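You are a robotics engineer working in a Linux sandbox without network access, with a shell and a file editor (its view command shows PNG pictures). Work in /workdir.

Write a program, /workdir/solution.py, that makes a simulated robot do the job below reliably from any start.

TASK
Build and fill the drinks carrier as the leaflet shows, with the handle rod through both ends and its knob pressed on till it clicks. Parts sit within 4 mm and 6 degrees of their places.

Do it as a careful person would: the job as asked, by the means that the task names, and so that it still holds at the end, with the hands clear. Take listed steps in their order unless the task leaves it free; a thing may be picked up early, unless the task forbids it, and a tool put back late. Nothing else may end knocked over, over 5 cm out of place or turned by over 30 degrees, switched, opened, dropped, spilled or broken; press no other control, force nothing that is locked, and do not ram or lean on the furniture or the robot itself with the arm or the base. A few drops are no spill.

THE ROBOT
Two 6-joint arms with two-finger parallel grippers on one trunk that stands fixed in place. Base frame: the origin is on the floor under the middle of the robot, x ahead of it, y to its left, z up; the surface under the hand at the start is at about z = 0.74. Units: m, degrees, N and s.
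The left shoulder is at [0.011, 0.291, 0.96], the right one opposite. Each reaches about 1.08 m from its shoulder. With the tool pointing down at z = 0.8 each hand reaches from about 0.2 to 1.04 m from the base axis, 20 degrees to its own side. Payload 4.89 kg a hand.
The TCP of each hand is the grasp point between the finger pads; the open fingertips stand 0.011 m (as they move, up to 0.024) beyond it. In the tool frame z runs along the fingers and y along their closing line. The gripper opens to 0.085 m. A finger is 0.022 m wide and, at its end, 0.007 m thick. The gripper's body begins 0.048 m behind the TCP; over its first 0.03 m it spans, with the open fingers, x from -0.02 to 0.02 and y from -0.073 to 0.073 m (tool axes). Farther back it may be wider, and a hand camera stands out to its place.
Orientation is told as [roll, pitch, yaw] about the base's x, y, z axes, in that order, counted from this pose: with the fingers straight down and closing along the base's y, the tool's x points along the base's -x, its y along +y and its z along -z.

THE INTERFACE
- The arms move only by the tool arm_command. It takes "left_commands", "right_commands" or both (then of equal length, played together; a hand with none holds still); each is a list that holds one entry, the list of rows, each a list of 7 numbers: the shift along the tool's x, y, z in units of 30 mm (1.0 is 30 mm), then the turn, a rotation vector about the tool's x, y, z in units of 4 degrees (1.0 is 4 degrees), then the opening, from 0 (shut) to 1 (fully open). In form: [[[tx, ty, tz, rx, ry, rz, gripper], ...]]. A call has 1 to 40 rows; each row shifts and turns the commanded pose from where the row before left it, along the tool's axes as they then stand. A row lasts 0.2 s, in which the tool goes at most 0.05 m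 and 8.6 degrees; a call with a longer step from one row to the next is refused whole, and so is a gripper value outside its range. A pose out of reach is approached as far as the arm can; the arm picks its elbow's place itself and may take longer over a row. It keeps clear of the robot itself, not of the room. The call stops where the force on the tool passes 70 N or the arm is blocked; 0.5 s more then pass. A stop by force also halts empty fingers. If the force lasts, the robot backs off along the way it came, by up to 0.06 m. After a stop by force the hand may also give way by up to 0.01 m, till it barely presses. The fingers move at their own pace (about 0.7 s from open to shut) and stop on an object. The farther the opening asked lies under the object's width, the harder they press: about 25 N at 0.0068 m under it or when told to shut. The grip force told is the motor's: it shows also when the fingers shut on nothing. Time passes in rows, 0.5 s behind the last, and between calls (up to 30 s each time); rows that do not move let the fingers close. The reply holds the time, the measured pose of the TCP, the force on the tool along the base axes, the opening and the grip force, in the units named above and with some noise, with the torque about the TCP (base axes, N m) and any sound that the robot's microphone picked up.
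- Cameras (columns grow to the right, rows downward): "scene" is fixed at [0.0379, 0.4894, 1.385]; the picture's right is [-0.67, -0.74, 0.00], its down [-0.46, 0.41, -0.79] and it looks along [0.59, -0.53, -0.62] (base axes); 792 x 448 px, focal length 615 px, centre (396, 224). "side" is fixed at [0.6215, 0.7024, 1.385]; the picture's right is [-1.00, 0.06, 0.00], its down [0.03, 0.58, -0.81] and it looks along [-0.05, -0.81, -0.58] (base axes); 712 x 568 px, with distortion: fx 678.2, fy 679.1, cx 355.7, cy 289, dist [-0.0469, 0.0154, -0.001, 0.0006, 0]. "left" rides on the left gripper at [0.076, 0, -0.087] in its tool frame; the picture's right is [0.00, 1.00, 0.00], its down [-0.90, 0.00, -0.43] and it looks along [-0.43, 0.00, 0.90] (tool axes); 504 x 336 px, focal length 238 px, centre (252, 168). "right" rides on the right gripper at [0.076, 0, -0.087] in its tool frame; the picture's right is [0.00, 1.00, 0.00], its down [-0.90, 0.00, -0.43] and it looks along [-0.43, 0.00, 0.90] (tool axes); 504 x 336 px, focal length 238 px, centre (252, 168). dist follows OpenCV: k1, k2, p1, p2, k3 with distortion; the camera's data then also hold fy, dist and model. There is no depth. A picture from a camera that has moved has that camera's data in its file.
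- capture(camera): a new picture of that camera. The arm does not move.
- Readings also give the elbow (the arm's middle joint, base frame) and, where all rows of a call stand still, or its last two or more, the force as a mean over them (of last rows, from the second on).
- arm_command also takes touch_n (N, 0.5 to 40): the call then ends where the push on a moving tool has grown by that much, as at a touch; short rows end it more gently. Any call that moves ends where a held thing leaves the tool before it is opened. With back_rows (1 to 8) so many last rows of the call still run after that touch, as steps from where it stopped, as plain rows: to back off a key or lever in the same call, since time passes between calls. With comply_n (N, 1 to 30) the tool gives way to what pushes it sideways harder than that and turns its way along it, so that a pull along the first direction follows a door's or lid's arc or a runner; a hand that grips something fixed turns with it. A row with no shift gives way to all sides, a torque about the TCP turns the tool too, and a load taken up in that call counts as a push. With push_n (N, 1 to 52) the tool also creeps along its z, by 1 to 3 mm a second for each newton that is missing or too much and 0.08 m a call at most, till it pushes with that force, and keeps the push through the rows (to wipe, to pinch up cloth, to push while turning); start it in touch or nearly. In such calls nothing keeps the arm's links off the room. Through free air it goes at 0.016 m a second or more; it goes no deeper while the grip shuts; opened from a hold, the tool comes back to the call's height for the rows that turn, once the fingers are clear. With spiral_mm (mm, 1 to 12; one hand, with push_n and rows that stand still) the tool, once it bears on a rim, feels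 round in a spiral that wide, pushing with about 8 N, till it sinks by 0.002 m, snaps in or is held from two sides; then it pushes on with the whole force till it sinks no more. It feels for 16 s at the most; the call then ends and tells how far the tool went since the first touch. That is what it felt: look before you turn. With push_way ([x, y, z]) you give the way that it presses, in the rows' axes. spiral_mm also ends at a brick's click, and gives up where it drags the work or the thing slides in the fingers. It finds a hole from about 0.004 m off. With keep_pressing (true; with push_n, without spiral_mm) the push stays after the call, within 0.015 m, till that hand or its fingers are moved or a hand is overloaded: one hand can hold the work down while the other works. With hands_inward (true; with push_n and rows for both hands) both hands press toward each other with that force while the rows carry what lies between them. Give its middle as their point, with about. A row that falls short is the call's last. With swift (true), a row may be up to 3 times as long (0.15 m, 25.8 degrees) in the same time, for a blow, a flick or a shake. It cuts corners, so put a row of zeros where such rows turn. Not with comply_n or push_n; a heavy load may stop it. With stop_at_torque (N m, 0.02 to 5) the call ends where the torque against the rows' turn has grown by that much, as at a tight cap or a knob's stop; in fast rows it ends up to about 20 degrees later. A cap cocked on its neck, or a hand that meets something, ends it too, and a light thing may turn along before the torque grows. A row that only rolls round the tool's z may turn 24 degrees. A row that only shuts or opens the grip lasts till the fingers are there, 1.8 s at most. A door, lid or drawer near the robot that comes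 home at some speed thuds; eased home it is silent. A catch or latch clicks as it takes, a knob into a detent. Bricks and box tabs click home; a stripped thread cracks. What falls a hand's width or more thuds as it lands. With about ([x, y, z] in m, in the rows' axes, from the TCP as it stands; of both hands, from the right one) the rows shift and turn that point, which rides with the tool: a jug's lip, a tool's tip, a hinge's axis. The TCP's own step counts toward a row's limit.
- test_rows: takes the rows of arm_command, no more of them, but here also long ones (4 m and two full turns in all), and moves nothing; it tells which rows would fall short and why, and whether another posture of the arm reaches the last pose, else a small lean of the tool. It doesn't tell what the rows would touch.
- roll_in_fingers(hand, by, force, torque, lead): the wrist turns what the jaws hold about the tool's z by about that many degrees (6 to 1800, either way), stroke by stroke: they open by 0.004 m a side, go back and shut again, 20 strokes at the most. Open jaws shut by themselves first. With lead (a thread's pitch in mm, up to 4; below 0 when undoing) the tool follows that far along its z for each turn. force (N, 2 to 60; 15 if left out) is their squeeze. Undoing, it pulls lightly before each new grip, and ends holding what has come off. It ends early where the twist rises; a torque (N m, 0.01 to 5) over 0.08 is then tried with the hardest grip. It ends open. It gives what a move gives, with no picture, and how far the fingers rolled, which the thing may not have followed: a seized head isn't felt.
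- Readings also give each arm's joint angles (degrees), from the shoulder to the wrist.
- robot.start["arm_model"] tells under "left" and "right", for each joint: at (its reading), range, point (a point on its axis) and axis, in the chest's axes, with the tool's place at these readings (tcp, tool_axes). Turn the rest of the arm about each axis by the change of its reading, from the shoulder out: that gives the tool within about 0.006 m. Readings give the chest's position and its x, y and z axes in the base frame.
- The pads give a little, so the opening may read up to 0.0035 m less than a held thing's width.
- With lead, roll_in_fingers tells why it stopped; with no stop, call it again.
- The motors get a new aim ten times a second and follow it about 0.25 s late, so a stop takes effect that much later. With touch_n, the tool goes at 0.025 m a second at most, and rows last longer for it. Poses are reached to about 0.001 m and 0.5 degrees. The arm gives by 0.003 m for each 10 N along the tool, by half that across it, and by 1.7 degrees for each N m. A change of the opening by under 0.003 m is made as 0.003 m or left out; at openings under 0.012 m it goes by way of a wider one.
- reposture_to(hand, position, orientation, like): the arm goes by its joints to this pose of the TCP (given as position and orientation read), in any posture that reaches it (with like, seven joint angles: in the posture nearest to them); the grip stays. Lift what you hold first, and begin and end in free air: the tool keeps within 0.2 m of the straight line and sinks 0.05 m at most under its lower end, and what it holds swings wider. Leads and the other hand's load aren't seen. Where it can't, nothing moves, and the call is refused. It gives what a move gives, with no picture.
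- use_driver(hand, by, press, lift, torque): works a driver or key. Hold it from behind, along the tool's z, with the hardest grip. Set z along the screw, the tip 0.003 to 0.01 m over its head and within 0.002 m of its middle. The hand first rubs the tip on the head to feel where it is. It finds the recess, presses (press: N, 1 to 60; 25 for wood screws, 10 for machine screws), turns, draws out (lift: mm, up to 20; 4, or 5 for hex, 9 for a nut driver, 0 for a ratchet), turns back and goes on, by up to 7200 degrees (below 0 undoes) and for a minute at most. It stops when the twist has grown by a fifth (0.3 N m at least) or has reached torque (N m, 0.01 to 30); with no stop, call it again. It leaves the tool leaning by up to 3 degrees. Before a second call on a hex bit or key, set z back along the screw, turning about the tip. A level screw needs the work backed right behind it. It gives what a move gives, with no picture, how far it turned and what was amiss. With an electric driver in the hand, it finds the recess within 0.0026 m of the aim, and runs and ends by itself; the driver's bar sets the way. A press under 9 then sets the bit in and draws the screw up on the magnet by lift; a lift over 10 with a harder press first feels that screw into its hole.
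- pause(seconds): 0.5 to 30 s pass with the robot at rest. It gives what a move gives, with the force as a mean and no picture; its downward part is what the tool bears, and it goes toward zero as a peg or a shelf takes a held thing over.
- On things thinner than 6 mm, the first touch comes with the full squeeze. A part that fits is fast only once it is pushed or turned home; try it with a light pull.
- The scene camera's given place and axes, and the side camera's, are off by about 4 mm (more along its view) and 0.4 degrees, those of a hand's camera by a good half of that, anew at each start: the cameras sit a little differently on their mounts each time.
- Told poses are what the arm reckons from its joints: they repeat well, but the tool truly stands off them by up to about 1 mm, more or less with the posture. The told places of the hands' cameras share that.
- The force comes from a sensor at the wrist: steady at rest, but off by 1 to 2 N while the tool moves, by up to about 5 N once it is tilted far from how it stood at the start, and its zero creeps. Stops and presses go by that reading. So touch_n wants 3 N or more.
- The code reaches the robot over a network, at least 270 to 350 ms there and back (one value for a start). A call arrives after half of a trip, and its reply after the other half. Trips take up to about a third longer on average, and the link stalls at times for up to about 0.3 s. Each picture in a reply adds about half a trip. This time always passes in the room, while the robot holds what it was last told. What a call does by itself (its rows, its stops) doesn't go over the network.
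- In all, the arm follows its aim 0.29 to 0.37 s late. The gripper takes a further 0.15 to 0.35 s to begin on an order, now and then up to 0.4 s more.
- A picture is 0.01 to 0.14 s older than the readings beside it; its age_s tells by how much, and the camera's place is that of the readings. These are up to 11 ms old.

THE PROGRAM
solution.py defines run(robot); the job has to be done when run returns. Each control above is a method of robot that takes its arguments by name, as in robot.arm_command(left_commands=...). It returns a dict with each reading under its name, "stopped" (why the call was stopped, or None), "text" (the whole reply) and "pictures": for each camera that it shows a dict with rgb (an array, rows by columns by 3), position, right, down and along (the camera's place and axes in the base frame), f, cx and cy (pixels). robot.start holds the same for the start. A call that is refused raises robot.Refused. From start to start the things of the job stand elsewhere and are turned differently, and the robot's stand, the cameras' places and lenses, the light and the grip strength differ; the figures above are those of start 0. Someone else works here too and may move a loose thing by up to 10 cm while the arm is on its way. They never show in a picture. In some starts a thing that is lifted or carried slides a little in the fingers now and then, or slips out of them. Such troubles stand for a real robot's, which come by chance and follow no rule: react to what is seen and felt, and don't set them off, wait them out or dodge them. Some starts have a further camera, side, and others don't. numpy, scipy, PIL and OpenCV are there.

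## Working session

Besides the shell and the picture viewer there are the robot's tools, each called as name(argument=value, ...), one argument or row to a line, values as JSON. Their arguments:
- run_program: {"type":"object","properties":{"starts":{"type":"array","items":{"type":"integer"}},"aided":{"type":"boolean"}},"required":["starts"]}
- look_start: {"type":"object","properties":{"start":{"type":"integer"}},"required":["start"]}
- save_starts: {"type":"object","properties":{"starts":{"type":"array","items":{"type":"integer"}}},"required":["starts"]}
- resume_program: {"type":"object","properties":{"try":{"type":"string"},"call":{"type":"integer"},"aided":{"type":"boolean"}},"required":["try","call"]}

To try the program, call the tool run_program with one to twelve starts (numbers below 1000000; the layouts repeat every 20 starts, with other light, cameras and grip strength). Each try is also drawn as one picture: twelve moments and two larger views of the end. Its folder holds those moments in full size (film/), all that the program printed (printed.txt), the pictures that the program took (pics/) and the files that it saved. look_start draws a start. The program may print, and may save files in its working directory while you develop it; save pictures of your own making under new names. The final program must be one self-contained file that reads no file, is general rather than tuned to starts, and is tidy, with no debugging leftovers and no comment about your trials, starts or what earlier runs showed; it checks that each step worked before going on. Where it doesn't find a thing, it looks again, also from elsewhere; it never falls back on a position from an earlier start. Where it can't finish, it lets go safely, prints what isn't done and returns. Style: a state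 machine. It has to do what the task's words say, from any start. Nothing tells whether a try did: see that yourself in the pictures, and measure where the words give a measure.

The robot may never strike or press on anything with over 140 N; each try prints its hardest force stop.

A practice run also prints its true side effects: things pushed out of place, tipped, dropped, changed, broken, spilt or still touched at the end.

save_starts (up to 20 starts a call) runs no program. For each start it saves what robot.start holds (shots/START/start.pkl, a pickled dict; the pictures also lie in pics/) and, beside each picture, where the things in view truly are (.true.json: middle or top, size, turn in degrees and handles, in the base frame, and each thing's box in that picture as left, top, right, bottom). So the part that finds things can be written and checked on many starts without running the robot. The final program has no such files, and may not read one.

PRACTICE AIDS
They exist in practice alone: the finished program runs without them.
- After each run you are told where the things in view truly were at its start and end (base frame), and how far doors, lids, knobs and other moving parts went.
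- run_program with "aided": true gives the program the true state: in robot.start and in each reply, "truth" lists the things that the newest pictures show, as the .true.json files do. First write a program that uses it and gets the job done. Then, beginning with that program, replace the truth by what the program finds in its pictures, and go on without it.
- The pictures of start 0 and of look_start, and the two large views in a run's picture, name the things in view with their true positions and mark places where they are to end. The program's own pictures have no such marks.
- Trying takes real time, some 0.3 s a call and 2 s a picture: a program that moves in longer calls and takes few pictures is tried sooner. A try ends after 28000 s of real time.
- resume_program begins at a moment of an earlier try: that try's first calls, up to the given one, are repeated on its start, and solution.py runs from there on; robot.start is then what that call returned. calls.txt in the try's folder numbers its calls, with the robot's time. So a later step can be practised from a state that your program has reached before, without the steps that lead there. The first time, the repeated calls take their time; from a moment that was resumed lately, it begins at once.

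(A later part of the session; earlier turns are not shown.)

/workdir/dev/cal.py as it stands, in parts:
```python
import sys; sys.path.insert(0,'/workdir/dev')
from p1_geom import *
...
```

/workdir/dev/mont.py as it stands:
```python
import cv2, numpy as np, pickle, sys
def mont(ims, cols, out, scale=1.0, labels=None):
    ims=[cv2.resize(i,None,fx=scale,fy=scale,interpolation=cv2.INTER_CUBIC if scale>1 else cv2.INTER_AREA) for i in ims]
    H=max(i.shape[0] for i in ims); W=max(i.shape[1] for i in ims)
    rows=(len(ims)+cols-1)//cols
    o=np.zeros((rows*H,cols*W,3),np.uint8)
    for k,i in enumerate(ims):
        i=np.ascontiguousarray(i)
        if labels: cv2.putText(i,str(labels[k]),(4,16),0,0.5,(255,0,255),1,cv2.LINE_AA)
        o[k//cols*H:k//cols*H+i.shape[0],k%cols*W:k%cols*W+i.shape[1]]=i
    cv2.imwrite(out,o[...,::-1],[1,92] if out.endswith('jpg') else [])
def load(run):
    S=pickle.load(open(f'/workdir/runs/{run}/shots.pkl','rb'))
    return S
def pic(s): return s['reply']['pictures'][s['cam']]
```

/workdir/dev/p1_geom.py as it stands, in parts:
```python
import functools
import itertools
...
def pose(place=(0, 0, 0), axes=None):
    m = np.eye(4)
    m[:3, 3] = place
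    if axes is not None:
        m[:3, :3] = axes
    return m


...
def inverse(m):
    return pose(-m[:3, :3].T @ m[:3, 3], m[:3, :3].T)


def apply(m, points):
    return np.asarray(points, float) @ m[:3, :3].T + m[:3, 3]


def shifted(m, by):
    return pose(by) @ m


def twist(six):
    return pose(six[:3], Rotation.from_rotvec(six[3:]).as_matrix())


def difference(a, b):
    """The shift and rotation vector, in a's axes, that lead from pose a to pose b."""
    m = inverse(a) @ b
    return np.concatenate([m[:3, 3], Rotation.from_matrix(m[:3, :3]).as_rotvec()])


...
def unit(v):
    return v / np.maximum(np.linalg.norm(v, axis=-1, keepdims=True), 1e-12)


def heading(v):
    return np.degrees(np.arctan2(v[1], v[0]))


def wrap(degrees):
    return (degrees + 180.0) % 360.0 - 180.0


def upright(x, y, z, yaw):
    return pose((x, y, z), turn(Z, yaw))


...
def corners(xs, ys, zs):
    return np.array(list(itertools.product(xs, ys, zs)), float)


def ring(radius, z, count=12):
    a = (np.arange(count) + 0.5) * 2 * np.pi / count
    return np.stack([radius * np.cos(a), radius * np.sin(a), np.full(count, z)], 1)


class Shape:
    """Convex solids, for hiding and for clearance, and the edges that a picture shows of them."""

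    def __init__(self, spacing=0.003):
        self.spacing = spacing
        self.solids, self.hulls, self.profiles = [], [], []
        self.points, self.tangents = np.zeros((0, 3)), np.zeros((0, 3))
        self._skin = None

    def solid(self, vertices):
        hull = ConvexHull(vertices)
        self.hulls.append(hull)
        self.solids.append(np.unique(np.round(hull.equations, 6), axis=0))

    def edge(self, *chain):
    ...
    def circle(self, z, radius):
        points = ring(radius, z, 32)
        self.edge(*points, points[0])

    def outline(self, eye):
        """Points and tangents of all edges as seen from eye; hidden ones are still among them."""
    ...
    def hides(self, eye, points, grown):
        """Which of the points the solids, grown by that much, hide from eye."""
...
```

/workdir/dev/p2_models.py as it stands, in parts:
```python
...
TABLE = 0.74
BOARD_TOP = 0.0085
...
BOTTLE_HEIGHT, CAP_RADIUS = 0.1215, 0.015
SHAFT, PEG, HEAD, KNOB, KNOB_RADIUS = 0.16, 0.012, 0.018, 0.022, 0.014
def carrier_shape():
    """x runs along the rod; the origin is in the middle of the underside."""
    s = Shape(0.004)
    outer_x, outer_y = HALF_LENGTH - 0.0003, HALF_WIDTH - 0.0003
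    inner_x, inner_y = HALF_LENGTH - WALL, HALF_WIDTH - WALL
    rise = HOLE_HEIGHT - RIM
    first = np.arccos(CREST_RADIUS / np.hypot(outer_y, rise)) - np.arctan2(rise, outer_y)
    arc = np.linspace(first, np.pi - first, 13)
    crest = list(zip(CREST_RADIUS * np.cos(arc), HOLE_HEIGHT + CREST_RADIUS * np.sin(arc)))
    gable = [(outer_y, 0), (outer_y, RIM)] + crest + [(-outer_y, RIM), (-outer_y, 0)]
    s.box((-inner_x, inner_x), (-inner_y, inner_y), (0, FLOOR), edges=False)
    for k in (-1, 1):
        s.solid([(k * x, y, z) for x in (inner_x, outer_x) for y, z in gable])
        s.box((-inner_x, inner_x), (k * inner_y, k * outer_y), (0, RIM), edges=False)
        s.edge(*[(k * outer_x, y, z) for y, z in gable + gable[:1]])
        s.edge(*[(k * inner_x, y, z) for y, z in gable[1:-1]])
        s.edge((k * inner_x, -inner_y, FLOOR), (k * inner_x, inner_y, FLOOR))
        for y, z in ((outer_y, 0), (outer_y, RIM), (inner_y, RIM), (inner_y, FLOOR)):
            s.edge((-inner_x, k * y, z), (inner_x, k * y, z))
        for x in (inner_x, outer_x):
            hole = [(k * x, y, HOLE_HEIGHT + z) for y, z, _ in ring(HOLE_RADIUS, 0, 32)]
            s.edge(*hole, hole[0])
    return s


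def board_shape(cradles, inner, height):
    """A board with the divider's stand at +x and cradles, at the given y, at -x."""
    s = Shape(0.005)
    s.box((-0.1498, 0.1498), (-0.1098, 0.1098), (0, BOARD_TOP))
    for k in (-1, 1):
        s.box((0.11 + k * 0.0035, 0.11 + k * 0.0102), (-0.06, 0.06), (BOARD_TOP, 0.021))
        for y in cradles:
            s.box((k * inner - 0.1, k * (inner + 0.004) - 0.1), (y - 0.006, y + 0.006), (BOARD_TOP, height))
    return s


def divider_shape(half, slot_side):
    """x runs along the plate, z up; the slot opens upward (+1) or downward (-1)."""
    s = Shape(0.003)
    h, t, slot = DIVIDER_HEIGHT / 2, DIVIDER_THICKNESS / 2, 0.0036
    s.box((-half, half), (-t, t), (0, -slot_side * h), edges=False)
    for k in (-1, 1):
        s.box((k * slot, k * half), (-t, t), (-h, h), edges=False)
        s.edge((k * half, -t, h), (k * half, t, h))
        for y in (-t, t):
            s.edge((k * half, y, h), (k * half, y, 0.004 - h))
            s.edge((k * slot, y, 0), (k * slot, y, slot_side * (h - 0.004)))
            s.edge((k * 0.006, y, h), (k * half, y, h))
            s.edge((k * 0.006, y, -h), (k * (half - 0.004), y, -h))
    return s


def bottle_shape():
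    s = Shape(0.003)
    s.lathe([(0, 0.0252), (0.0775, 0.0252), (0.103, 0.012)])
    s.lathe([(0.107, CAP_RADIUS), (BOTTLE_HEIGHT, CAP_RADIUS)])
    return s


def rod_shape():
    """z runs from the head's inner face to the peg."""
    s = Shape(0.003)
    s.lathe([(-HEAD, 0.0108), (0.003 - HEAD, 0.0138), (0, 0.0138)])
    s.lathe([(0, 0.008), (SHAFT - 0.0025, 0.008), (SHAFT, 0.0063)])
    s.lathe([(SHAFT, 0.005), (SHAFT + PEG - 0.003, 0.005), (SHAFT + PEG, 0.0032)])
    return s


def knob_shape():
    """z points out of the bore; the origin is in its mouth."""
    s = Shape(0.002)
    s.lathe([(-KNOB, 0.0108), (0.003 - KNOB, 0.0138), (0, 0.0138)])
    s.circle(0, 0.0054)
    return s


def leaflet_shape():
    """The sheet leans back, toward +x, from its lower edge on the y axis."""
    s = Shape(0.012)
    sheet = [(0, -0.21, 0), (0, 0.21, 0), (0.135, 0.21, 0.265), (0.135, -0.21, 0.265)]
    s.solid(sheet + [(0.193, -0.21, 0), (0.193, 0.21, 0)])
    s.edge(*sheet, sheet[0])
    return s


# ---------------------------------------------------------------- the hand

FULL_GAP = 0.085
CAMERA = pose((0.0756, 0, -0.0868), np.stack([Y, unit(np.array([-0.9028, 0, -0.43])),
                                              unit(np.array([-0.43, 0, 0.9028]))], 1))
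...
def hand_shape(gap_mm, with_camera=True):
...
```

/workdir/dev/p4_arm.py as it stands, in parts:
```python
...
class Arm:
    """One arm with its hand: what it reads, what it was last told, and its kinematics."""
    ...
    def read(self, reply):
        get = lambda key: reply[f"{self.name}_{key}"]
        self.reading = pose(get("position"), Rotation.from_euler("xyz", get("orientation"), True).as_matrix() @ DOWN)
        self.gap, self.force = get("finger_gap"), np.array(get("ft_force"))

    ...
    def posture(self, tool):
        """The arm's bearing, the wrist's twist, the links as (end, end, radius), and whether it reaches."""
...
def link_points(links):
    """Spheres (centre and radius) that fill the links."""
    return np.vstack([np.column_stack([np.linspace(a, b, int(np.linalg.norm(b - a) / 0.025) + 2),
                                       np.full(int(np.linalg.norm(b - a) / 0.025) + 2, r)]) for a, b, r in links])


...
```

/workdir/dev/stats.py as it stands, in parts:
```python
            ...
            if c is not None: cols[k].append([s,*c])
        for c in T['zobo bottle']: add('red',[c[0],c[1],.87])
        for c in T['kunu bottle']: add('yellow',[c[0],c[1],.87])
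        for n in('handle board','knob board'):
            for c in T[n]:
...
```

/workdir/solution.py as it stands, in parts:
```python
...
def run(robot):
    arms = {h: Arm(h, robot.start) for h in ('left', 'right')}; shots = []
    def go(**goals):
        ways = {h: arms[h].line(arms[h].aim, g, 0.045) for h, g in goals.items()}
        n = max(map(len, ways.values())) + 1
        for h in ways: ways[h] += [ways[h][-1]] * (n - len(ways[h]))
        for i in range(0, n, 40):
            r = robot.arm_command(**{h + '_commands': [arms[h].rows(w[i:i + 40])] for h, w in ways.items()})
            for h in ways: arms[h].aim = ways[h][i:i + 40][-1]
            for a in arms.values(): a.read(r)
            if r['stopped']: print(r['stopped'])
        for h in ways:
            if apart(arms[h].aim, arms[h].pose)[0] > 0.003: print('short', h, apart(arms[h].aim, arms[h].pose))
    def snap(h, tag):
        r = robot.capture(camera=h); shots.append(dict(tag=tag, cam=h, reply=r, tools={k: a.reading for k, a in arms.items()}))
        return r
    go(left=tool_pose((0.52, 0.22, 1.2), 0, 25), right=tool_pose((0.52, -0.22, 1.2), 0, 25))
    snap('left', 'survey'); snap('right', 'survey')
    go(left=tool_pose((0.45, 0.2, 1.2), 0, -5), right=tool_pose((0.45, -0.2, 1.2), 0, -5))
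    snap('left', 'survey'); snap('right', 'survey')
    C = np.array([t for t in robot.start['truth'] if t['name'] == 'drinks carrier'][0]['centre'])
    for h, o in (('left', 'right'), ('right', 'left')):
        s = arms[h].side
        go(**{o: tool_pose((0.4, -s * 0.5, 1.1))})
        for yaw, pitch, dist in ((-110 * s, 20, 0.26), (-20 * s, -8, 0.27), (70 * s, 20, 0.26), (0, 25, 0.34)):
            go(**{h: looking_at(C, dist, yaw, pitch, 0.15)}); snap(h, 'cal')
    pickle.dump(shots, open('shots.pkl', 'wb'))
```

View /workdir/tmp/a.jpg

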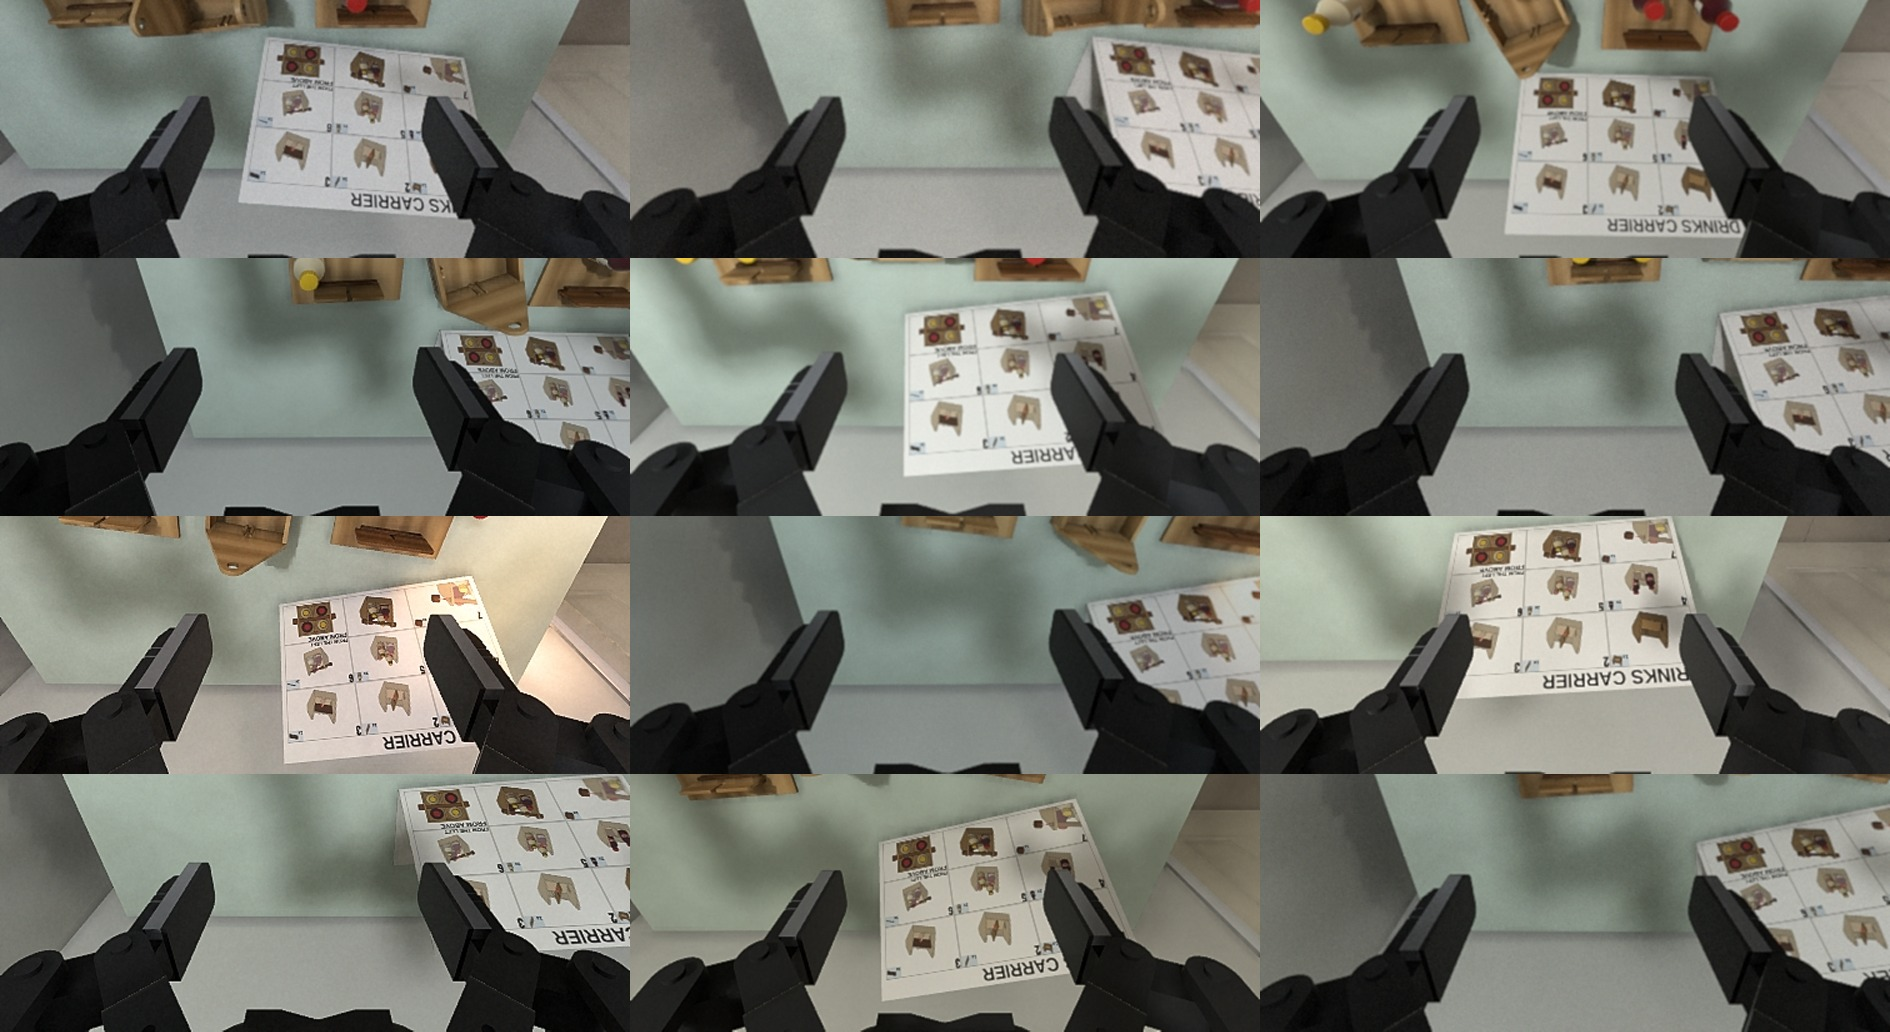

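```bash
cd /workdir; cat > dev/leaf.py <<'E'
import sys; sys.path.insert(0,'dev')
exec(open('dev/p1_geom.py').read()+open('dev/p2_models.py').read())
from mont import *
def told(p): return pose(p['position'],Rotation.from_matrix(np.stack([p['right'],p['down'],p['along']],1)).as_matrix())
ims=[]
for s,i in ((2,2),(2,0),(5,2),(15,2),(9,2),(18,2)):
    S=load(f'00{5 if s<10 else 6}_start{s}')
    t=[t for x in S for t in x['reply']['truth'] if t['name']=='carrier leaflet'][0]
    T=upright(*t['centre'][:2],.74,t['yaw']+90)@pose((-.0965,0,0))
    d=unit(np.array([.135,0,.265]))
    v,u=np.mgrid[.34:-.04:-.001,.25:-.25:-.001]
    P=apply(T,u.reshape(-1,1)*Y+v.reshape(-1,1)*d)
    p=pic(S[i]); q=apply(inverse(told(p)),P); m=(q[:,:2]/q[:,2:]*238+[251.5,167.5]).reshape(*u.shape,2).astype(np.float32)
    im=cv2.remap(p['rgb'],m,None,cv2.INTER_CUBIC)
    cv2.rectangle(im,(40,340-297),(460,340),(255,0,0)); ims.append(im)
print(t)
mont(ims,3,'tmp/a.jpg')
E
python dev/leaf.py
```

```text
{'name': 'carrier leaflet', 'centre': [0.794, 0.115, 0.873], 'size': [0.42, 0.193, 0.265], 'yaw': -92.0, 'tilt': 0, 'foot_top_z': [0.74, 1.005]}
```

View /workdir/tmp/a.jpg

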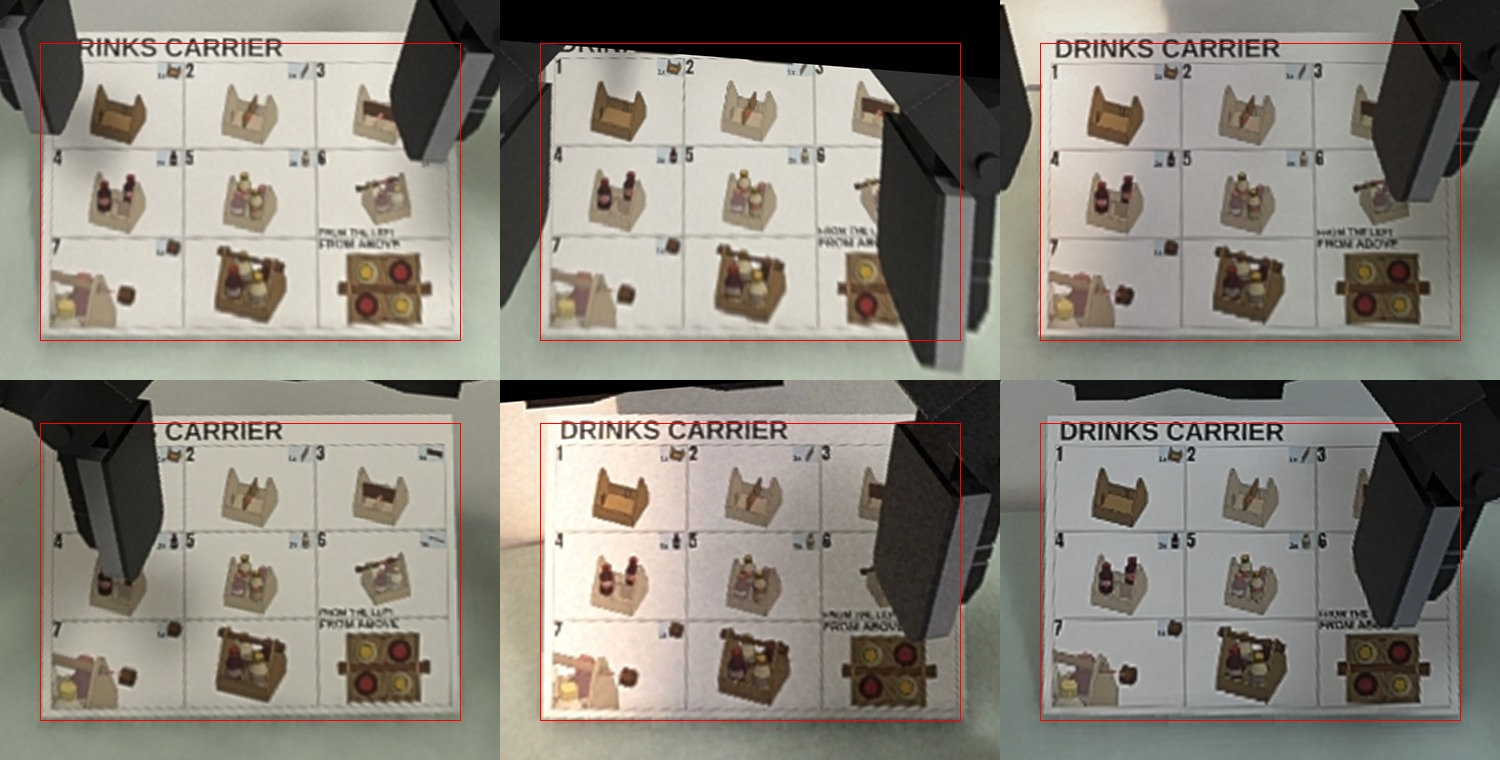

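```bash
cd /workdir; python - <<'E'
import re
s=open('dev/p1_geom.py').read()
s=s.replace('''        self.points, self.tangents = np.zeros((0, 3)), np.zeros((0, 3))
        self._skin = None''','''        self.points, self.tangents = np.zeros((0, 3)), np.zeros((0, 3))
        self.marks = np.zeros((0, 3))
        self._skin = None''')
s=s.replace('''    """Convex solids, for hiding and for clearance, and the edges that a picture shows of them."""''','''    """Convex solids for hiding and clearance, the edges that a picture shows, and marks that show the colour."""''')
open('dev/p1_geom.py','w').write(s)
s=open('dev/p2_models.py').read()
s=s.replace('''            s.edge(*hole, hole[0])
    return s''','''            s.edge(*hole, hole[0])
    s.marks = np.vstack([corners((-0.066, 0.066), (-0.06, 0.06), (0.01, 0.042)),
                         corners((-0.075, 0.075), (-0.008, 0.008), (0.1, 0.13))])
    return s''')
s=s.replace('''(BOARD_TOP, height))
    return s''','''(BOARD_TOP, height))
    s.marks = corners((-0.138, -0.07, 0.07, 0.138), (-0.098, -0.04, 0.04, 0.098), (BOARD_TOP,))
    return s''')
s=s.replace('''            s.edge((k * 0.006, y, -h), (k * (half - 0.004), y, -h))
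''','''            s.edge((k * 0.006, y, -h), (k * (half - 0.004), y, -h))
    s.marks = corners((0.008 - half, -0.02, 0.02, half - 0.008), (0,), (-0.022, 0, 0.022))
''')
s=s.replace('''(BOTTLE_HEIGHT, CAP_RADIUS)])
''','''(BOTTLE_HEIGHT, CAP_RADIUS)])
    s.marks = np.vstack([ring(0.009, 0.118, 4), ring(0.009, 0.111, 4)])
''')
s=s.replace('''(SHAFT + PEG, 0.0032)])
''','''(SHAFT + PEG, 0.0032)])
    s.marks = np.linspace((0, 0, -0.012), (0, 0, SHAFT), 10)
''')
s=s.replace('''    s.circle(0, 0.0054)
''','''    s.circle(0, 0.0054)
    s.marks = ring(0.007, -KNOB / 2, 6)
''')
a=s.index('def leaflet_shape'); b=s.index('# ---------------------------------------------------------------- the hand')
s=s[:a]+'''def leaflet_shape():
    """The sheet leans back, toward +x, from its lower edge on the y axis; it has three rows of three drawings."""
    s = Shape(0.012)
    at = lambda y, up: np.array([0.5 * up, y, 0.866 * up])
    sheet = [at(-0.21, 0), at(0.21, 0), at(0.21, 0.306), at(-0.21, 0.306)]
    s.solid(sheet + [(0.193, -0.21, 0), (0.193, 0.21, 0)])
    s.edge(*sheet, sheet[0])
    s.marks = np.array([at(y + dy, up + dup) for y in (-0.135, 0, 0.135) for up in (0.052, 0.137, 0.222)
                        for dy, dup in ((-0.012, -0.01), (0.012, -0.01), (0, 0.008))])
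    return s


'''+s[b:]
open('dev/p2_models.py','w').write(s)
E
cat > dev/p3_vision.py <<'E'


# ---------------------------------------------------------------- seeing

COLOURS = {"wood": (30, 13, 0.26, 0.08), "red": (2, 11, 0.5, 0.33), "yellow": (50, 10, 0.56, 0.3),
           "print": (25, 30, 0.14, 0.08)}
DIRECTIONS = 8


class Body:
    """A thing of the job: its model, and its pose as last seen or, while it is held, as the hand carries it."""

    def __init__(self, name, shape, colour="wood"):
        self.name, self.shape, self.colour = name, shape, colour
        self.pose = None


class View:
    """A picture from a hand's camera, with the robot as it stood at that moment."""

    def __init__(self, picture, arm, arms):
        self.arm, self.rgb, self.focal = arm, picture["rgb"], picture["f"]
        self.size = np.array(self.rgb.shape[1::-1])
        self.centre = np.array([picture["cx"], picture["cy"]]) - 0.5
        axes = np.stack([picture[key] for key in ("right", "down", "along")], 1)
        self.told = pose(picture["position"], Rotation.from_matrix(axes).as_matrix())
        self.hands = [(hand_shape(round(1000 * a.gap), a is not arm), a.pose) for a in arms]
        self.links = np.vstack([link_points(a.posture(a.pose)[2][a is arm:]) for a in arms])
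        bright = np.percentile(self.rgb.max(2), 70)
        smooth = cv2.GaussianBlur(self.rgb.astype(np.float32) * np.float32(np.clip(160 / (bright + 1), 0.8, 2)), (0, 0), 0.6)
        self.slopes = [cv2.Sobel(smooth, -1, 1, 0) / 8, cv2.Sobel(smooth, -1, 0, 1) / 8]
        self._colours = {}

    @property
    def camera(self):
        return self.told @ self.arm.mount

    def project(self, points):
        q = apply(inverse(self.camera), points)
        return q[..., :2] / np.maximum(q[..., 2:], 1e-3) * self.focal + self.centre

    def shows(self, points, bodies):
        """Which of the points lie in the picture, hidden neither by the robot nor by the bodies."""
        eye, pixels = self.camera[:3, 3], self.project(points)
        shown = ((pixels > 3) & (pixels < self.size - 4)).all(1)
        blocks = [(shape, at, 0.0015) for shape, at in self.hands] + [(b.shape, b.pose, 0.0002) for b in bodies]
        for shape, at, grown in blocks:
            back = inverse(at)
            shown[shown] = ~shape.hides(apply(back, eye), apply(back, points[shown]), grown)
        rays, centres = points - eye, self.links[:, :3] - eye
        along = np.clip(rays @ centres.T / (rays ** 2).sum(1)[:, None], 0, 1)
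        return shown & (np.linalg.norm(rays[:, None] * along[..., None] - centres, axis=2) > self.links[:, 3]).all(1)

    def edges_of(self, shape, at, bodies):
        """The shape's visible edge points (its own frame), their pixels and the edges' normals in the picture."""
        eye = apply(inverse(at), self.camera[:3, 3])
        points, tangents = shape.outline(eye)
        keep = ~shape.hides(eye, points, -0.0004)
        keep[keep] = self.shows(apply(at, points[keep]), bodies)
        points, tangents = points[keep], tangents[keep]
        pixels = self.project(apply(at, points))
        return points, pixels, unit(self.project(apply(at, points + 1e-4 * tangents)) - pixels)[:, ::-1] * [1, -1]

    def match(self, pixels, normals, reach):
        """How far along each normal the best edge lies, and how much it counts (0 to 1)."""
        steps = np.arange(-reach - 0.5, reach + 0.51, 0.5)
        slope = 0
        for aside in (-1.5, 0, 1.5):
            starts = pixels + aside * normals[:, ::-1] * [1, -1]
            where = (starts[:, None] + normals[:, None] * steps[:, None]).astype(np.float32)
            for picture, part in zip(self.slopes, normals.T):
                slope = slope + cv2.remap(picture, where, None, cv2.INTER_CUBIC) * part[:, None, None] / 3
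        g = np.linalg.norm(slope, axis=2)
        inner = g[:, 1:-1]
        merit = (inner > g[:, :-2]) * (inner >= g[:, 2:]) * inner / (inner + 8) * np.exp(-0.5 * (steps[1:-1] / reach) ** 2)
        row, k = np.arange(len(g)), merit.argmax(1) + 1
        before, peak, after = g[row, k - 1], g[row, k], g[row, k + 1]
        offset = steps[k] + np.clip(0.25 * (before - after) / np.minimum(before - 2 * peak + after, -1e-6), -0.5, 0.5)
        return offset, np.clip((peak - 2) / 10, 0, 1) * (merit.max(1) > 0)

    @functools.cached_property
    def clear(self):
        """1 for the pixels that the hands leave free."""
        free = np.ones(self.rgb.shape[:2], np.uint8)
        for shape, at in self.hands:
            for hull in shape.hulls:
                points = apply(at, hull.points)
                if apply(inverse(self.camera), points)[:, 2].min() > 0.005:
                    cv2.fillConvexPoly(free, cv2.convexHull(self.project(points).round().astype(np.int32)), 0)
        free[[0, -1]] = free[:, [0, -1]] = 0
        return cv2.erode(free, np.ones((7, 7), np.uint8)).astype(np.float32)

    def colour(self, name):
        """How much each pixel has that colour (0 to 1)."""
        if name not in self._colours:
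            hue, width, saturation, value = COLOURS[name]
            h, s, v = cv2.split(cv2.cvtColor(cv2.GaussianBlur(self.rgb, (0, 0), 1).astype(np.float32) / 255, cv2.COLOR_RGB2HSV))
            ramps = (width - np.abs(wrap(h - hue))) / 6, (s - saturation) / 0.1, (v - value) / 0.08
            self._colours[name] = np.prod([np.clip(r + 0.5, 0, 1) for r in ramps], axis=0)
        return self._colours[name]

    @functools.cached_property
    def edge_maps(self):
        """For each direction, how well an edge across it shows near each pixel; below 0 where none does."""
        gx, gy = self.slopes
        maps = []
        for a in np.arange(DIRECTIONS, dtype=np.float32) * np.pi / DIRECTIONS:
            across = np.linalg.norm(gx * np.cos(a) + gy * np.sin(a), axis=2)
            along = np.linalg.norm(gy * np.cos(a) - gx * np.sin(a), axis=2)
            net = np.maximum(across - 1.5 * along - 1, 0)
            maps.append((cv2.GaussianBlur(cv2.dilate(net / (net + 6), np.ones((3, 3))), (0, 0), 1) - 0.25) * self.clear)
        return np.array(maps)

    def lookup(self, points):
        """Rows and columns of the points' pixels, held to the picture's border."""
        pixels = np.clip(self.project(points) + 0.5, 0, self.size - 1).astype(np.intp)
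        return pixels[..., 1], pixels[..., 0]


def search(body, views, rests, places, count=6):
    """The likeliest distinct poses of a body: one of the rest poses, shifted to one of the places."""
    paints = [(view.colour(body.colour) - 0.6) * view.clear for view in views]
    paint = np.array([sum(p[view.lookup(places[:, None] + apply(rest, body.shape.marks))].mean(1)
                          for view, p in zip(views, paints)) for rest in rests])
    chosen = paint > max(0.05, 0.3 * paint.max())
    tiles = np.unique(np.floor(places / 0.15), axis=0, return_inverse=True)[1].ravel()
    scores = np.full(paint.shape, -9.0)
    for i, rest in enumerate(rests):
        for tile in np.unique(tiles[chosen[i]]):
            these = np.flatnonzero(chosen[i] & (tiles == tile))
            middle = places[these].mean(0)
            scores[i, these] = 0.4 * paint[i, these]
            for view in views:
                eye = apply(inverse(shifted(rest, middle)), view.camera[:3, 3])
                points, tangents = body.shape.outline(eye)
                some = np.arange(0, len(points), len(points) // 160 + 1)
                some = some[~body.shape.hides(eye, points[some], -0.0004)]
                points, ends = apply(rest, points[some]), apply(rest, points[some] + 1e-4 * tangents[some])
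                run = view.project(ends + middle) - view.project(points + middle)
                direction = np.round(np.arctan2(run[:, 0], -run[:, 1]) * DIRECTIONS / np.pi).astype(int) % DIRECTIONS
                scores[i, these] += view.edge_maps[(direction, *view.lookup(places[these, None] + points))].mean(1)
    found = []
    for flat in np.argsort(-scores, axis=None)[:2000]:
        i, j = np.unravel_index(flat, scores.shape)
        if scores[i, j] <= 0 or len(found) == count:
            break
        at = shifted(rests[i], places[j])
        if all(np.abs(apply(at, body.shape.marks) - apply(other, body.shape.marks)).max() > 0.02 for other in found):
            found.append(at)
    return found


def grid(middle, half_x, half_y, step):
    xs, ys = (np.arange(-half, half + step / 2, step) for half in (half_x, half_y))
    return corners(middle[0] + xs, middle[1] + ys, (0,))


def slack(x, y, z, roll, pitch, yaw):
    """How far a pose may be off: along three axes in mm, and about them in degrees."""
    return np.array([x / 1000, y / 1000, z / 1000, *np.radians([roll, pitch, yaw])])


Fit = collections.namedtuple("Fit", "pose support count")
STANDING = slack(10, 10, 0.4, 0.1, 0.1, 5)
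MOUNT_SLACK = slack(3, 3, 3, 0.3, 0.3, 0.3)


def fit(body, guess, views, others, spread=STANDING, axes=None, reaches=(5, 4, 3, 2, 1.5), calibrate=()):
    """Moves a guessed pose till the model's edges lie on those in the pictures.

    spread holds in the frame `axes`: upright at the guess, if none is given. The camera mounts of the arms in
    `calibrate` are found along with the pose. The support is the share of the visible edges that were found.
    """
    frame = pose(guess[:3, 3]) if axes is None else axes
    stiffness = 1 / np.concatenate([spread] + [MOUNT_SLACK] * len(calibrate)) ** 2
    x = np.concatenate([np.zeros(6)] + [difference(np.eye(4), arm.mount) for arm in calibrate])
    at = guess
    for reach in reaches:
        rows, misses, weights = [], [], []
        for view in views:
            points, pixels, normals = view.edges_of(body.shape, at, others)
            if not len(points):
                continue
            offset, weight = view.match(pixels, normals, reach)
            q = apply(inverse(view.camera) @ at, points)
            pull = np.column_stack([normals, -(normals * q[:, :2]).sum(1) / q[:, 2]]) * view.focal / q[:, 2:]
            framed = pull @ view.camera[:3, :3].T @ frame[:3, :3]
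            blocks = [framed, np.cross(apply(inverse(frame) @ at, points), framed)]
            for arm in calibrate:
                blocks += [-pull * (arm is view.arm), -np.cross(q, pull) * (arm is view.arm)]
            rows.append(np.hstack(blocks))
            misses.append(offset)
            weights.append(weight)
        if not rows:
            return Fit(guess, 0.0, 0)
        rows, misses, weights = np.vstack(rows), np.concatenate(misses), np.concatenate(weights)
        step = np.zeros(len(x))
        for _ in range(6):
            w = weights / (1 + ((misses - rows @ step) / (reach / 4)) ** 2) ** 1.5
            step = np.linalg.solve(rows.T @ (rows * w[:, None]) + np.diag(stiffness), rows.T @ (w * misses) - stiffness * x)
        x = x + step
        at = frame @ twist(x[:6]) @ inverse(frame) @ guess
        for i, arm in enumerate(calibrate, 1):
            arm.mount = twist(x[6 * i:6 * i + 6])
    agree = np.sqrt(weights) * np.exp(-0.5 * ((misses - rows @ step) / 0.8) ** 2)
    return Fit(at, float(agree.mean()), len(agree))
E
sed -i 's/^import functools/import collections\nimport functools/' dev/p1_geom.py
cat > dev/base.py <<'E'
import sys,time,json; sys.path.insert(0,'/workdir/dev')
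for _f in ('p1_geom','p2_models','p4_arm','p3_vision'): exec(compile(open(f'/workdir/dev/{_f}.py').read(),_f,'exec'))
from mont import *
np.set_printoptions(precision=3,suppress=True,linewidth=200)
def setup(s):
    S=load(f'00{5 if s<10 else 6}_start{s}'); st=pickle.load(open(f'/workdir/shots/{s}/start.pkl','rb'))
    arms={h:Arm(h,st) for h in('left','right')}; V=[]
    for x in S:
        for h in arms: arms[h].reading=x['tools'][h]
        V.append(View(pic(x),arms[x['cam']],list(arms.values())))
    T={}
    for x in S:
        for t in x['reply']['truth']: T.setdefault(t['name'],{})[tuple(t['centre'])]=t
    return arms,V,{k:list(v.values()) for k,v in T.items()}
def draw(v,items,others=(),scale=1.0,gamma=.75):
    im=cv2.resize((255*(v.rgb/255.)**gamma).astype(np.uint8),None,fx=scale,fy=scale,interpolation=cv2.INTER_CUBIC)
    for shape,at in items:
        P,uv,n=v.edges_of(shape,at,others)
        if not len(P): continue
        off,w=v.match(uv,n,1.5)
        for p,ww,o in zip(uv,w,off): cv2.circle(im,tuple(np.round(((p+.5)*scale-.5)*16).astype(int).tolist()),12,(0,0,255) if ww>.2 and abs(o)<1 else (255,0,255),-1,cv2.LINE_AA,4)
    return im
E
cat > dev/t_survey.py <<'E'
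from base import *
def best(body,views,rests,places,others,count=5,**k):
    t=time.time(); c=search(body,views,rests,places,count); t1=time.time()
    F=[fit(body,g,views,others,**k) for g in c]
    F.sort(key=lambda f:-f.support*f.count**.5)
    return F,f'{t1-t:.1f}+{time.time()-t1:.1f}s'
def rep(n,F,t,truth,dyaw=0,off=0,sym=360):
    if not F: print('  ',n,'NONE'); return
    f=F[0]; p=apply(f.pose,(off,0,0)); tr=min(truth,key=lambda t:np.linalg.norm(p[:2]-t['centre'][:2]))
    e=(p[:2]-tr['centre'][:2])*1000; ey=(heading(f.pose[:3,0])-tr['yaw']-dyaw+sym/2)%sym-sym/2
    rest=[g for g in F[1:] if np.linalg.norm((g.pose-f.pose)[:3,3])>.01]
    print('  ',n,e.round(1),round(ey,1),f'{f.support:.2f}/{f.count}',[f'{g.support:.2f}/{g.count}' for g in rest[:2]],t,'!!!!' if np.linalg.norm(e)>8 else '')
for s in map(int,sys.argv[1:]):
    arms,V,T=setup(s); V=V[:4]; print(s)
    known=[]
    for name,sh,y in(('handle board',board_shape((-.055,.05),.009,.028),.25),('knob board',board_shape((.03,),.015,.025),-.25)):
        b=Body(name,sh); F,t=best(b,V,[upright(0,0,TABLE,a) for a in range(-30,31,3)],grid((.5,y),.22,.24,.008),known); rep(name,F,t,T[name],90); b.pose=F[0].pose; known.append(b)
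    b=Body('c',carrier_shape()); F,t=best(b,V,[upright(0,0,TABLE,a) for a in range(0,180,6)],grid((.5,0),.22,.25,.008),known); rep('carrier',F,t,T['drinks carrier'],sym=180); b.pose=F[0].pose; known.append(b)
    b=Body('l',leaflet_shape(),'print'); F,t=best(b,V,[upright(0,0,TABLE,a) for a in range(-30,31,3)],grid((.7,.15),.2,.35,.008),known); rep('leaflet',F,t,T['carrier leaflet'],90,.0965)
    for n,c in(('zobo bottle','red'),('kunu bottle','yellow')):
        b=Body(n,bottle_shape(),c); F,t=best(b,V,[upright(0,0,TABLE+BOARD_TOP,0)],grid((.5,0),.3,.58,.005),known,spread=slack(10,10,8,.1,.1,.1))
        rep(n,F,t,T[n],sym=1); rep(n,F[1:],t,T[n],sym=1)
E
cd dev; python t_survey.py 0 1 2
```

```text
0
   handle board [-2.6  3.4] 0.7 0.59/1716 ['0.48/1728', '0.39/1720'] 0.6+0.6s 
   knob board [-0.6  6.7] 0.4 0.60/1542 ['0.53/1551', '0.40/1518'] 0.4+0.6s 
   carrier [-1.4  5. ] -0.5 0.66/1875 ['0.29/1696', '0.29/1672'] 0.9+0.7s 
   leaflet [3.9 4.1] 0.1 0.84/128 ['0.30/283', '0.26/325'] 0.9+0.2s 
   zobo bottle [-2.1  3.4] -0.0 0.61/605 ['0.60/596'] 0.1+0.1s 
   zobo bottle [-2.4  2.7] 0.0 0.60/596 [] 0.1+0.1s 
   kunu bottle [-1.1  7.8] 0.0 0.70/365 [] 0.1+0.1s 
   kunu bottle NONE
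1
   handle board [1.2 0.1] -0.2 0.70/1763 ['0.46/1821'] 0.5+0.6s 
   knob board [-1.3  1. ] -0.1 0.63/1689 ['0.45/1681'] 0.3+0.6s 
   carrier [0.  0.1] -0.2 0.76/2096 ['0.38/2103', '0.37/2070'] 0.7+0.8s 
   leaflet [ 2.1 -1.5] -0.5 0.83/198 ['0.59/237', '0.59/197'] 0.6+0.2s 
   zobo bottle [1.4 0.7] 0.0 0.73/449 ['0.68/268'] 0.1+0.1s 
   zobo bottle [0.6 0.3] -0.0 0.68/268 [] 0.1+0.1s 
   kunu bottle [-0.9  1.3] -0.0 0.66/612 ['0.66/538'] 0.1+0.1s 
   kunu bottle [-0.9  1.6] -0.0 0.66/538 [] 0.1+0.1s 
2
   handle board [-0.6 -1.5] 0.2 0.68/1597 ['0.44/1577'] 0.4+0.5s 
   knob board [-2.5 -0.8] 0.4 0.58/1480 ['0.43/1455'] 0.3+0.5s 
   carrier [ 0.3 -1.6] -0.7 0.63/2289 ['0.42/2270', '0.37/2291'] 0.7+0.8s 
   leaflet [0.3 0.3] -0.1 0.73/203 ['0.58/236'] 0.5+0.2s 
   zobo bottle [-0.6 -0.9] 0.0 0.73/522 ['0.65/336'] 0.1+0.1s 
   zobo bottle [-0.3 -0.3] 0.0 0.65/336 [] 0.1+0.1s 
   kunu bottle [-0.3  0.3] -0.0 0.63/352 [] 0.1+0.1s 
   kunu bottle NONE
```

```bash
cd /workdir/dev; sed -i 's/(view.colour(body.colour) - 0.6)/(view.colour(body.colour) - 0.45)/; s/"yellow": (50, 10, 0.56, 0.3)/"yellow": (51, 11, 0.5, 0.3)/; s/max(0.05, 0.3 \* paint.max())/max(0.05, 0.2 * paint.max())/' p3_vision.py; (python t_survey.py 0 1 2 3 4 5 6 7 8 9 > ../tmp/o1.txt &  python t_survey.py 10 11 12 13 14 15 16 17 18 19 > ../tmp/o2.txt; wait); cat ../tmp/o1.txt ../tmp/o2.txt | grep -E '!!|NONE|^[0-9]|leaflet|carrier' | cut -c1-90; cat ../tmp/o1.txt ../tmp/o2.txt | grep bottle | awk '{print $(NF-2),$(NF-1)}' | tr '\n' ' '
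```

```text
0
   carrier [-1.4  5. ] -0.5 0.66/1875 ['0.29/1717', '0.29/1672'] 1.3+0.7s 
   leaflet [3.9 4.1] 0.1 0.84/128 ['0.30/283', '0.26/325'] 1.2+0.2s 
1
   carrier [0.  0.1] -0.2 0.76/2096 ['0.37/2110', '0.37/2070'] 1.2+0.8s 
   leaflet [ 2.1 -1.5] -0.5 0.83/198 ['0.59/237', '0.59/197'] 0.7+0.2s 
2
   carrier [ 0.3 -1.6] -0.7 0.63/2289 ['0.42/2270', '0.37/2291'] 1.3+0.9s 
   leaflet [0.3 0.3] -0.1 0.73/203 ['0.58/236', '0.51/234'] 0.6+0.2s 
3
   carrier [-0.5 -0.1] -0.3 0.75/2056 ['0.35/2031', '0.31/1601'] 1.4+0.8s 
   leaflet [ 0.8 -1.6] 0.2 0.83/161 ['0.79/153', '0.38/175'] 1.6+0.2s 
4
   carrier [-0.2 -0.8] -0.6 0.50/2072 ['0.37/2003', '0.35/2024'] 1.2+0.8s 
   leaflet [2.2 0.5] 0.4 0.87/124 ['0.67/120', '0.64/127'] 0.8+0.2s 
5
   carrier [ 2.5 -0.2] -0.1 0.61/2324 ['0.34/2341'] 1.1+0.8s 
   leaflet [1.2 2.9] 1.1 0.68/248 ['0.54/208'] 0.6+0.2s 
6
   carrier [-1.9 -0.7] -0.0 0.73/2092 ['0.43/2094', '0.37/2104'] 1.2+0.8s 
   leaflet [0.4 1.4] 0.3 0.73/190 [] 0.8+0.2s 
7
   carrier [-1.1  1.2] 0.2 0.62/2183 ['0.41/2241', '0.38/2161'] 1.2+0.8s 
   leaflet [ 1.2 -0.4] -0.3 0.72/191 ['0.64/164', '0.53/184'] 0.6+0.2s 
8
   carrier [ 0.3 -1.6] 0.7 0.76/1915 ['0.32/1629'] 1.4+0.7s 
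   leaflet [ 4.2 -5. ] -0.4 0.81/168 ['0.68/163', '0.66/157'] 1.0+0.2s 
9
   carrier [ 2.3 -1.7] -0.3 0.55/2144 ['0.37/2148'] 1.2+0.7s 
   leaflet [ 3.  -0.3] -0.3 0.87/180 ['0.65/188', '0.64/152'] 1.1+0.2s 
10
   carrier [-1.6 -3.6] -0.4 0.72/2048 ['0.36/1986'] 1.4+0.7s 
   leaflet [ 3.3 -1.5] 0.3 0.87/175 ['0.72/172', '0.22/221'] 1.1+0.2s 
11
   carrier [-0.   0.2] 0.3 0.71/2329 [] 1.3+0.8s 
   leaflet [1. 1.] -0.0 0.89/163 ['0.62/165'] 0.7+0.2s 
12
   carrier [0.5 3. ] 0.5 0.64/2417 ['0.30/2382'] 1.2+0.8s 
   leaflet [3.1 1.8] 0.4 0.72/182 ['0.65/183', '0.50/207'] 0.6+0.2s 
13
   carrier [1.9 1.2] -0.1 0.82/2051 ['0.39/1988', '0.34/2001'] 1.2+0.8s 
   leaflet [ 4.9 -1.2] -0.3 0.91/130 ['0.28/228', '0.32/172'] 0.9+0.2s 
14
   carrier [-0.6 -3.7] 0.1 0.66/2374 ['0.38/2409', '0.38/2225'] 1.1+0.8s 
   leaflet [2.8 1. ] -0.4 0.82/203 ['0.65/202', '0.53/254'] 0.6+0.2s 
15
   carrier [3.9 4. ] -0.7 0.59/2244 ['0.37/2212'] 1.1+0.8s 
   leaflet [ 8.4 11.1] 0.2 0.64/170 ['0.62/176', '0.62/175'] 0.6+0.2s !!!!
16
   carrier [2.3 2.3] 0.5 0.53/2215 ['0.34/2244', '0.34/2205'] 1.0+0.8s 
   leaflet [ 3.1 -5.1] -0.6 0.77/179 ['0.75/177', '0.68/165'] 0.6+0.2s 
17
   carrier [-0.9  1.1] -0.3 0.69/2140 ['0.38/2104', '0.35/2121'] 1.1+0.8s 
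   leaflet [ 5.7 -1. ] -0.2 0.76/129 ['0.55/130', '0.51/130'] 0.9+0.2s 
18
   carrier [-0.9  2.3] 0.4 0.62/2408 ['0.39/2439', '0.37/2408'] 1.1+0.8s 
   leaflet [3.2 4. ] 0.5 0.72/218 ['0.49/228'] 0.6+0.2s 
19
   carrier [1.1 2.5] -0.2 0.72/2406 ['0.30/1745'] 1.3+0.8s 
   leaflet [8. 6.] -0.3 0.78/166 [] 0.8+0.2s !!!!
['0.60/596', '0.36/478'] 0.60/596 ['0.36/478'] 0.70/365 ['0.66/184'] 0.66/184 [] 0.73/449 ['0.68/268'] 0.68/268 [] ['0.66/538', '0.34/518'] 0.66/538 ['0.34/518'] 0.73/522 ['0.65/336'] 0.65/336 [] 0.63/352 ['0.70/260'] 0.70/260 [] 0.71/537 ['0.59/440'] 0.59/440 [] 0.76/528 ['0.68/462'] 0.68/462 [] 0.73/319 ['0.73/176'] 0.73/176 [] 0.78/506 ['0.72/497'] 0.72/497 [] 0.65/524 ['0.67/321'] 0.67/321 [] 0.69/329 ['0.61/372'] 0.61/372 [] 0.71/458 ['0.79/248'] 0.79/248 [] 0.76/486 ['0.69/283'] 0.69/283 [] 0.63/584 ['0.76/260'] 0.76/260 [] 0.67/623 ['0.66/319'] 0.66/319 [] 0.79/433 ['0.79/263'] 0.79/263 [] 0.66/541 ['0.72/407'] 0.72/407 [] 0.54/608 ['0.59/468'] 0.59/468 [] 0.66/441 ['0.81/247'] 0.81/247 [] 0.68/541 ['0.72/308'] 0.72/308 [] 0.72/616 ['0.68/301'] 0.68/301 [] 0.67/354 ['0.65/241'] 0.65/241 [] 0.74/518 ['0.70/508'] 0.70/508 [] 0.62/275 ['0.64/247'] 0.64/247 [] 0.75/506 ['0.73/492'] 0.73/492 [] 0.71/470 ['0.78/246'] 0.78/246 [] 0.79/518 ['0.80/480'] 0.80/480 [] 0.77/261 ['0.79/249'] 0.79/249 [] 0.76/608 ['0.74/536'] 0.74/536 [] 0.68/390 ['0.70/251'] 0.70/251 [] 0.73/522 ['0.63/387'] 0.63/387 [] ['0.71/322', '0.37/600'] 0.71/322 ['0.37/600'] 0.71/500 ['0.58/436'] 0.58/436 [] 0.85/240 ['0.71/320'] 0.71/320 [] 0.73/606 ['0.71/515'] 0.71/515 [] 0.56/524 ['0.50/618'] 0.50/618 [] 0.68/402 ['0.78/242'] 0.78/242 [] 0.75/484 ['0.70/523'] 0.70/523 [] 0.77/349 ['0.79/249'] 0.79/249 [] 
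```

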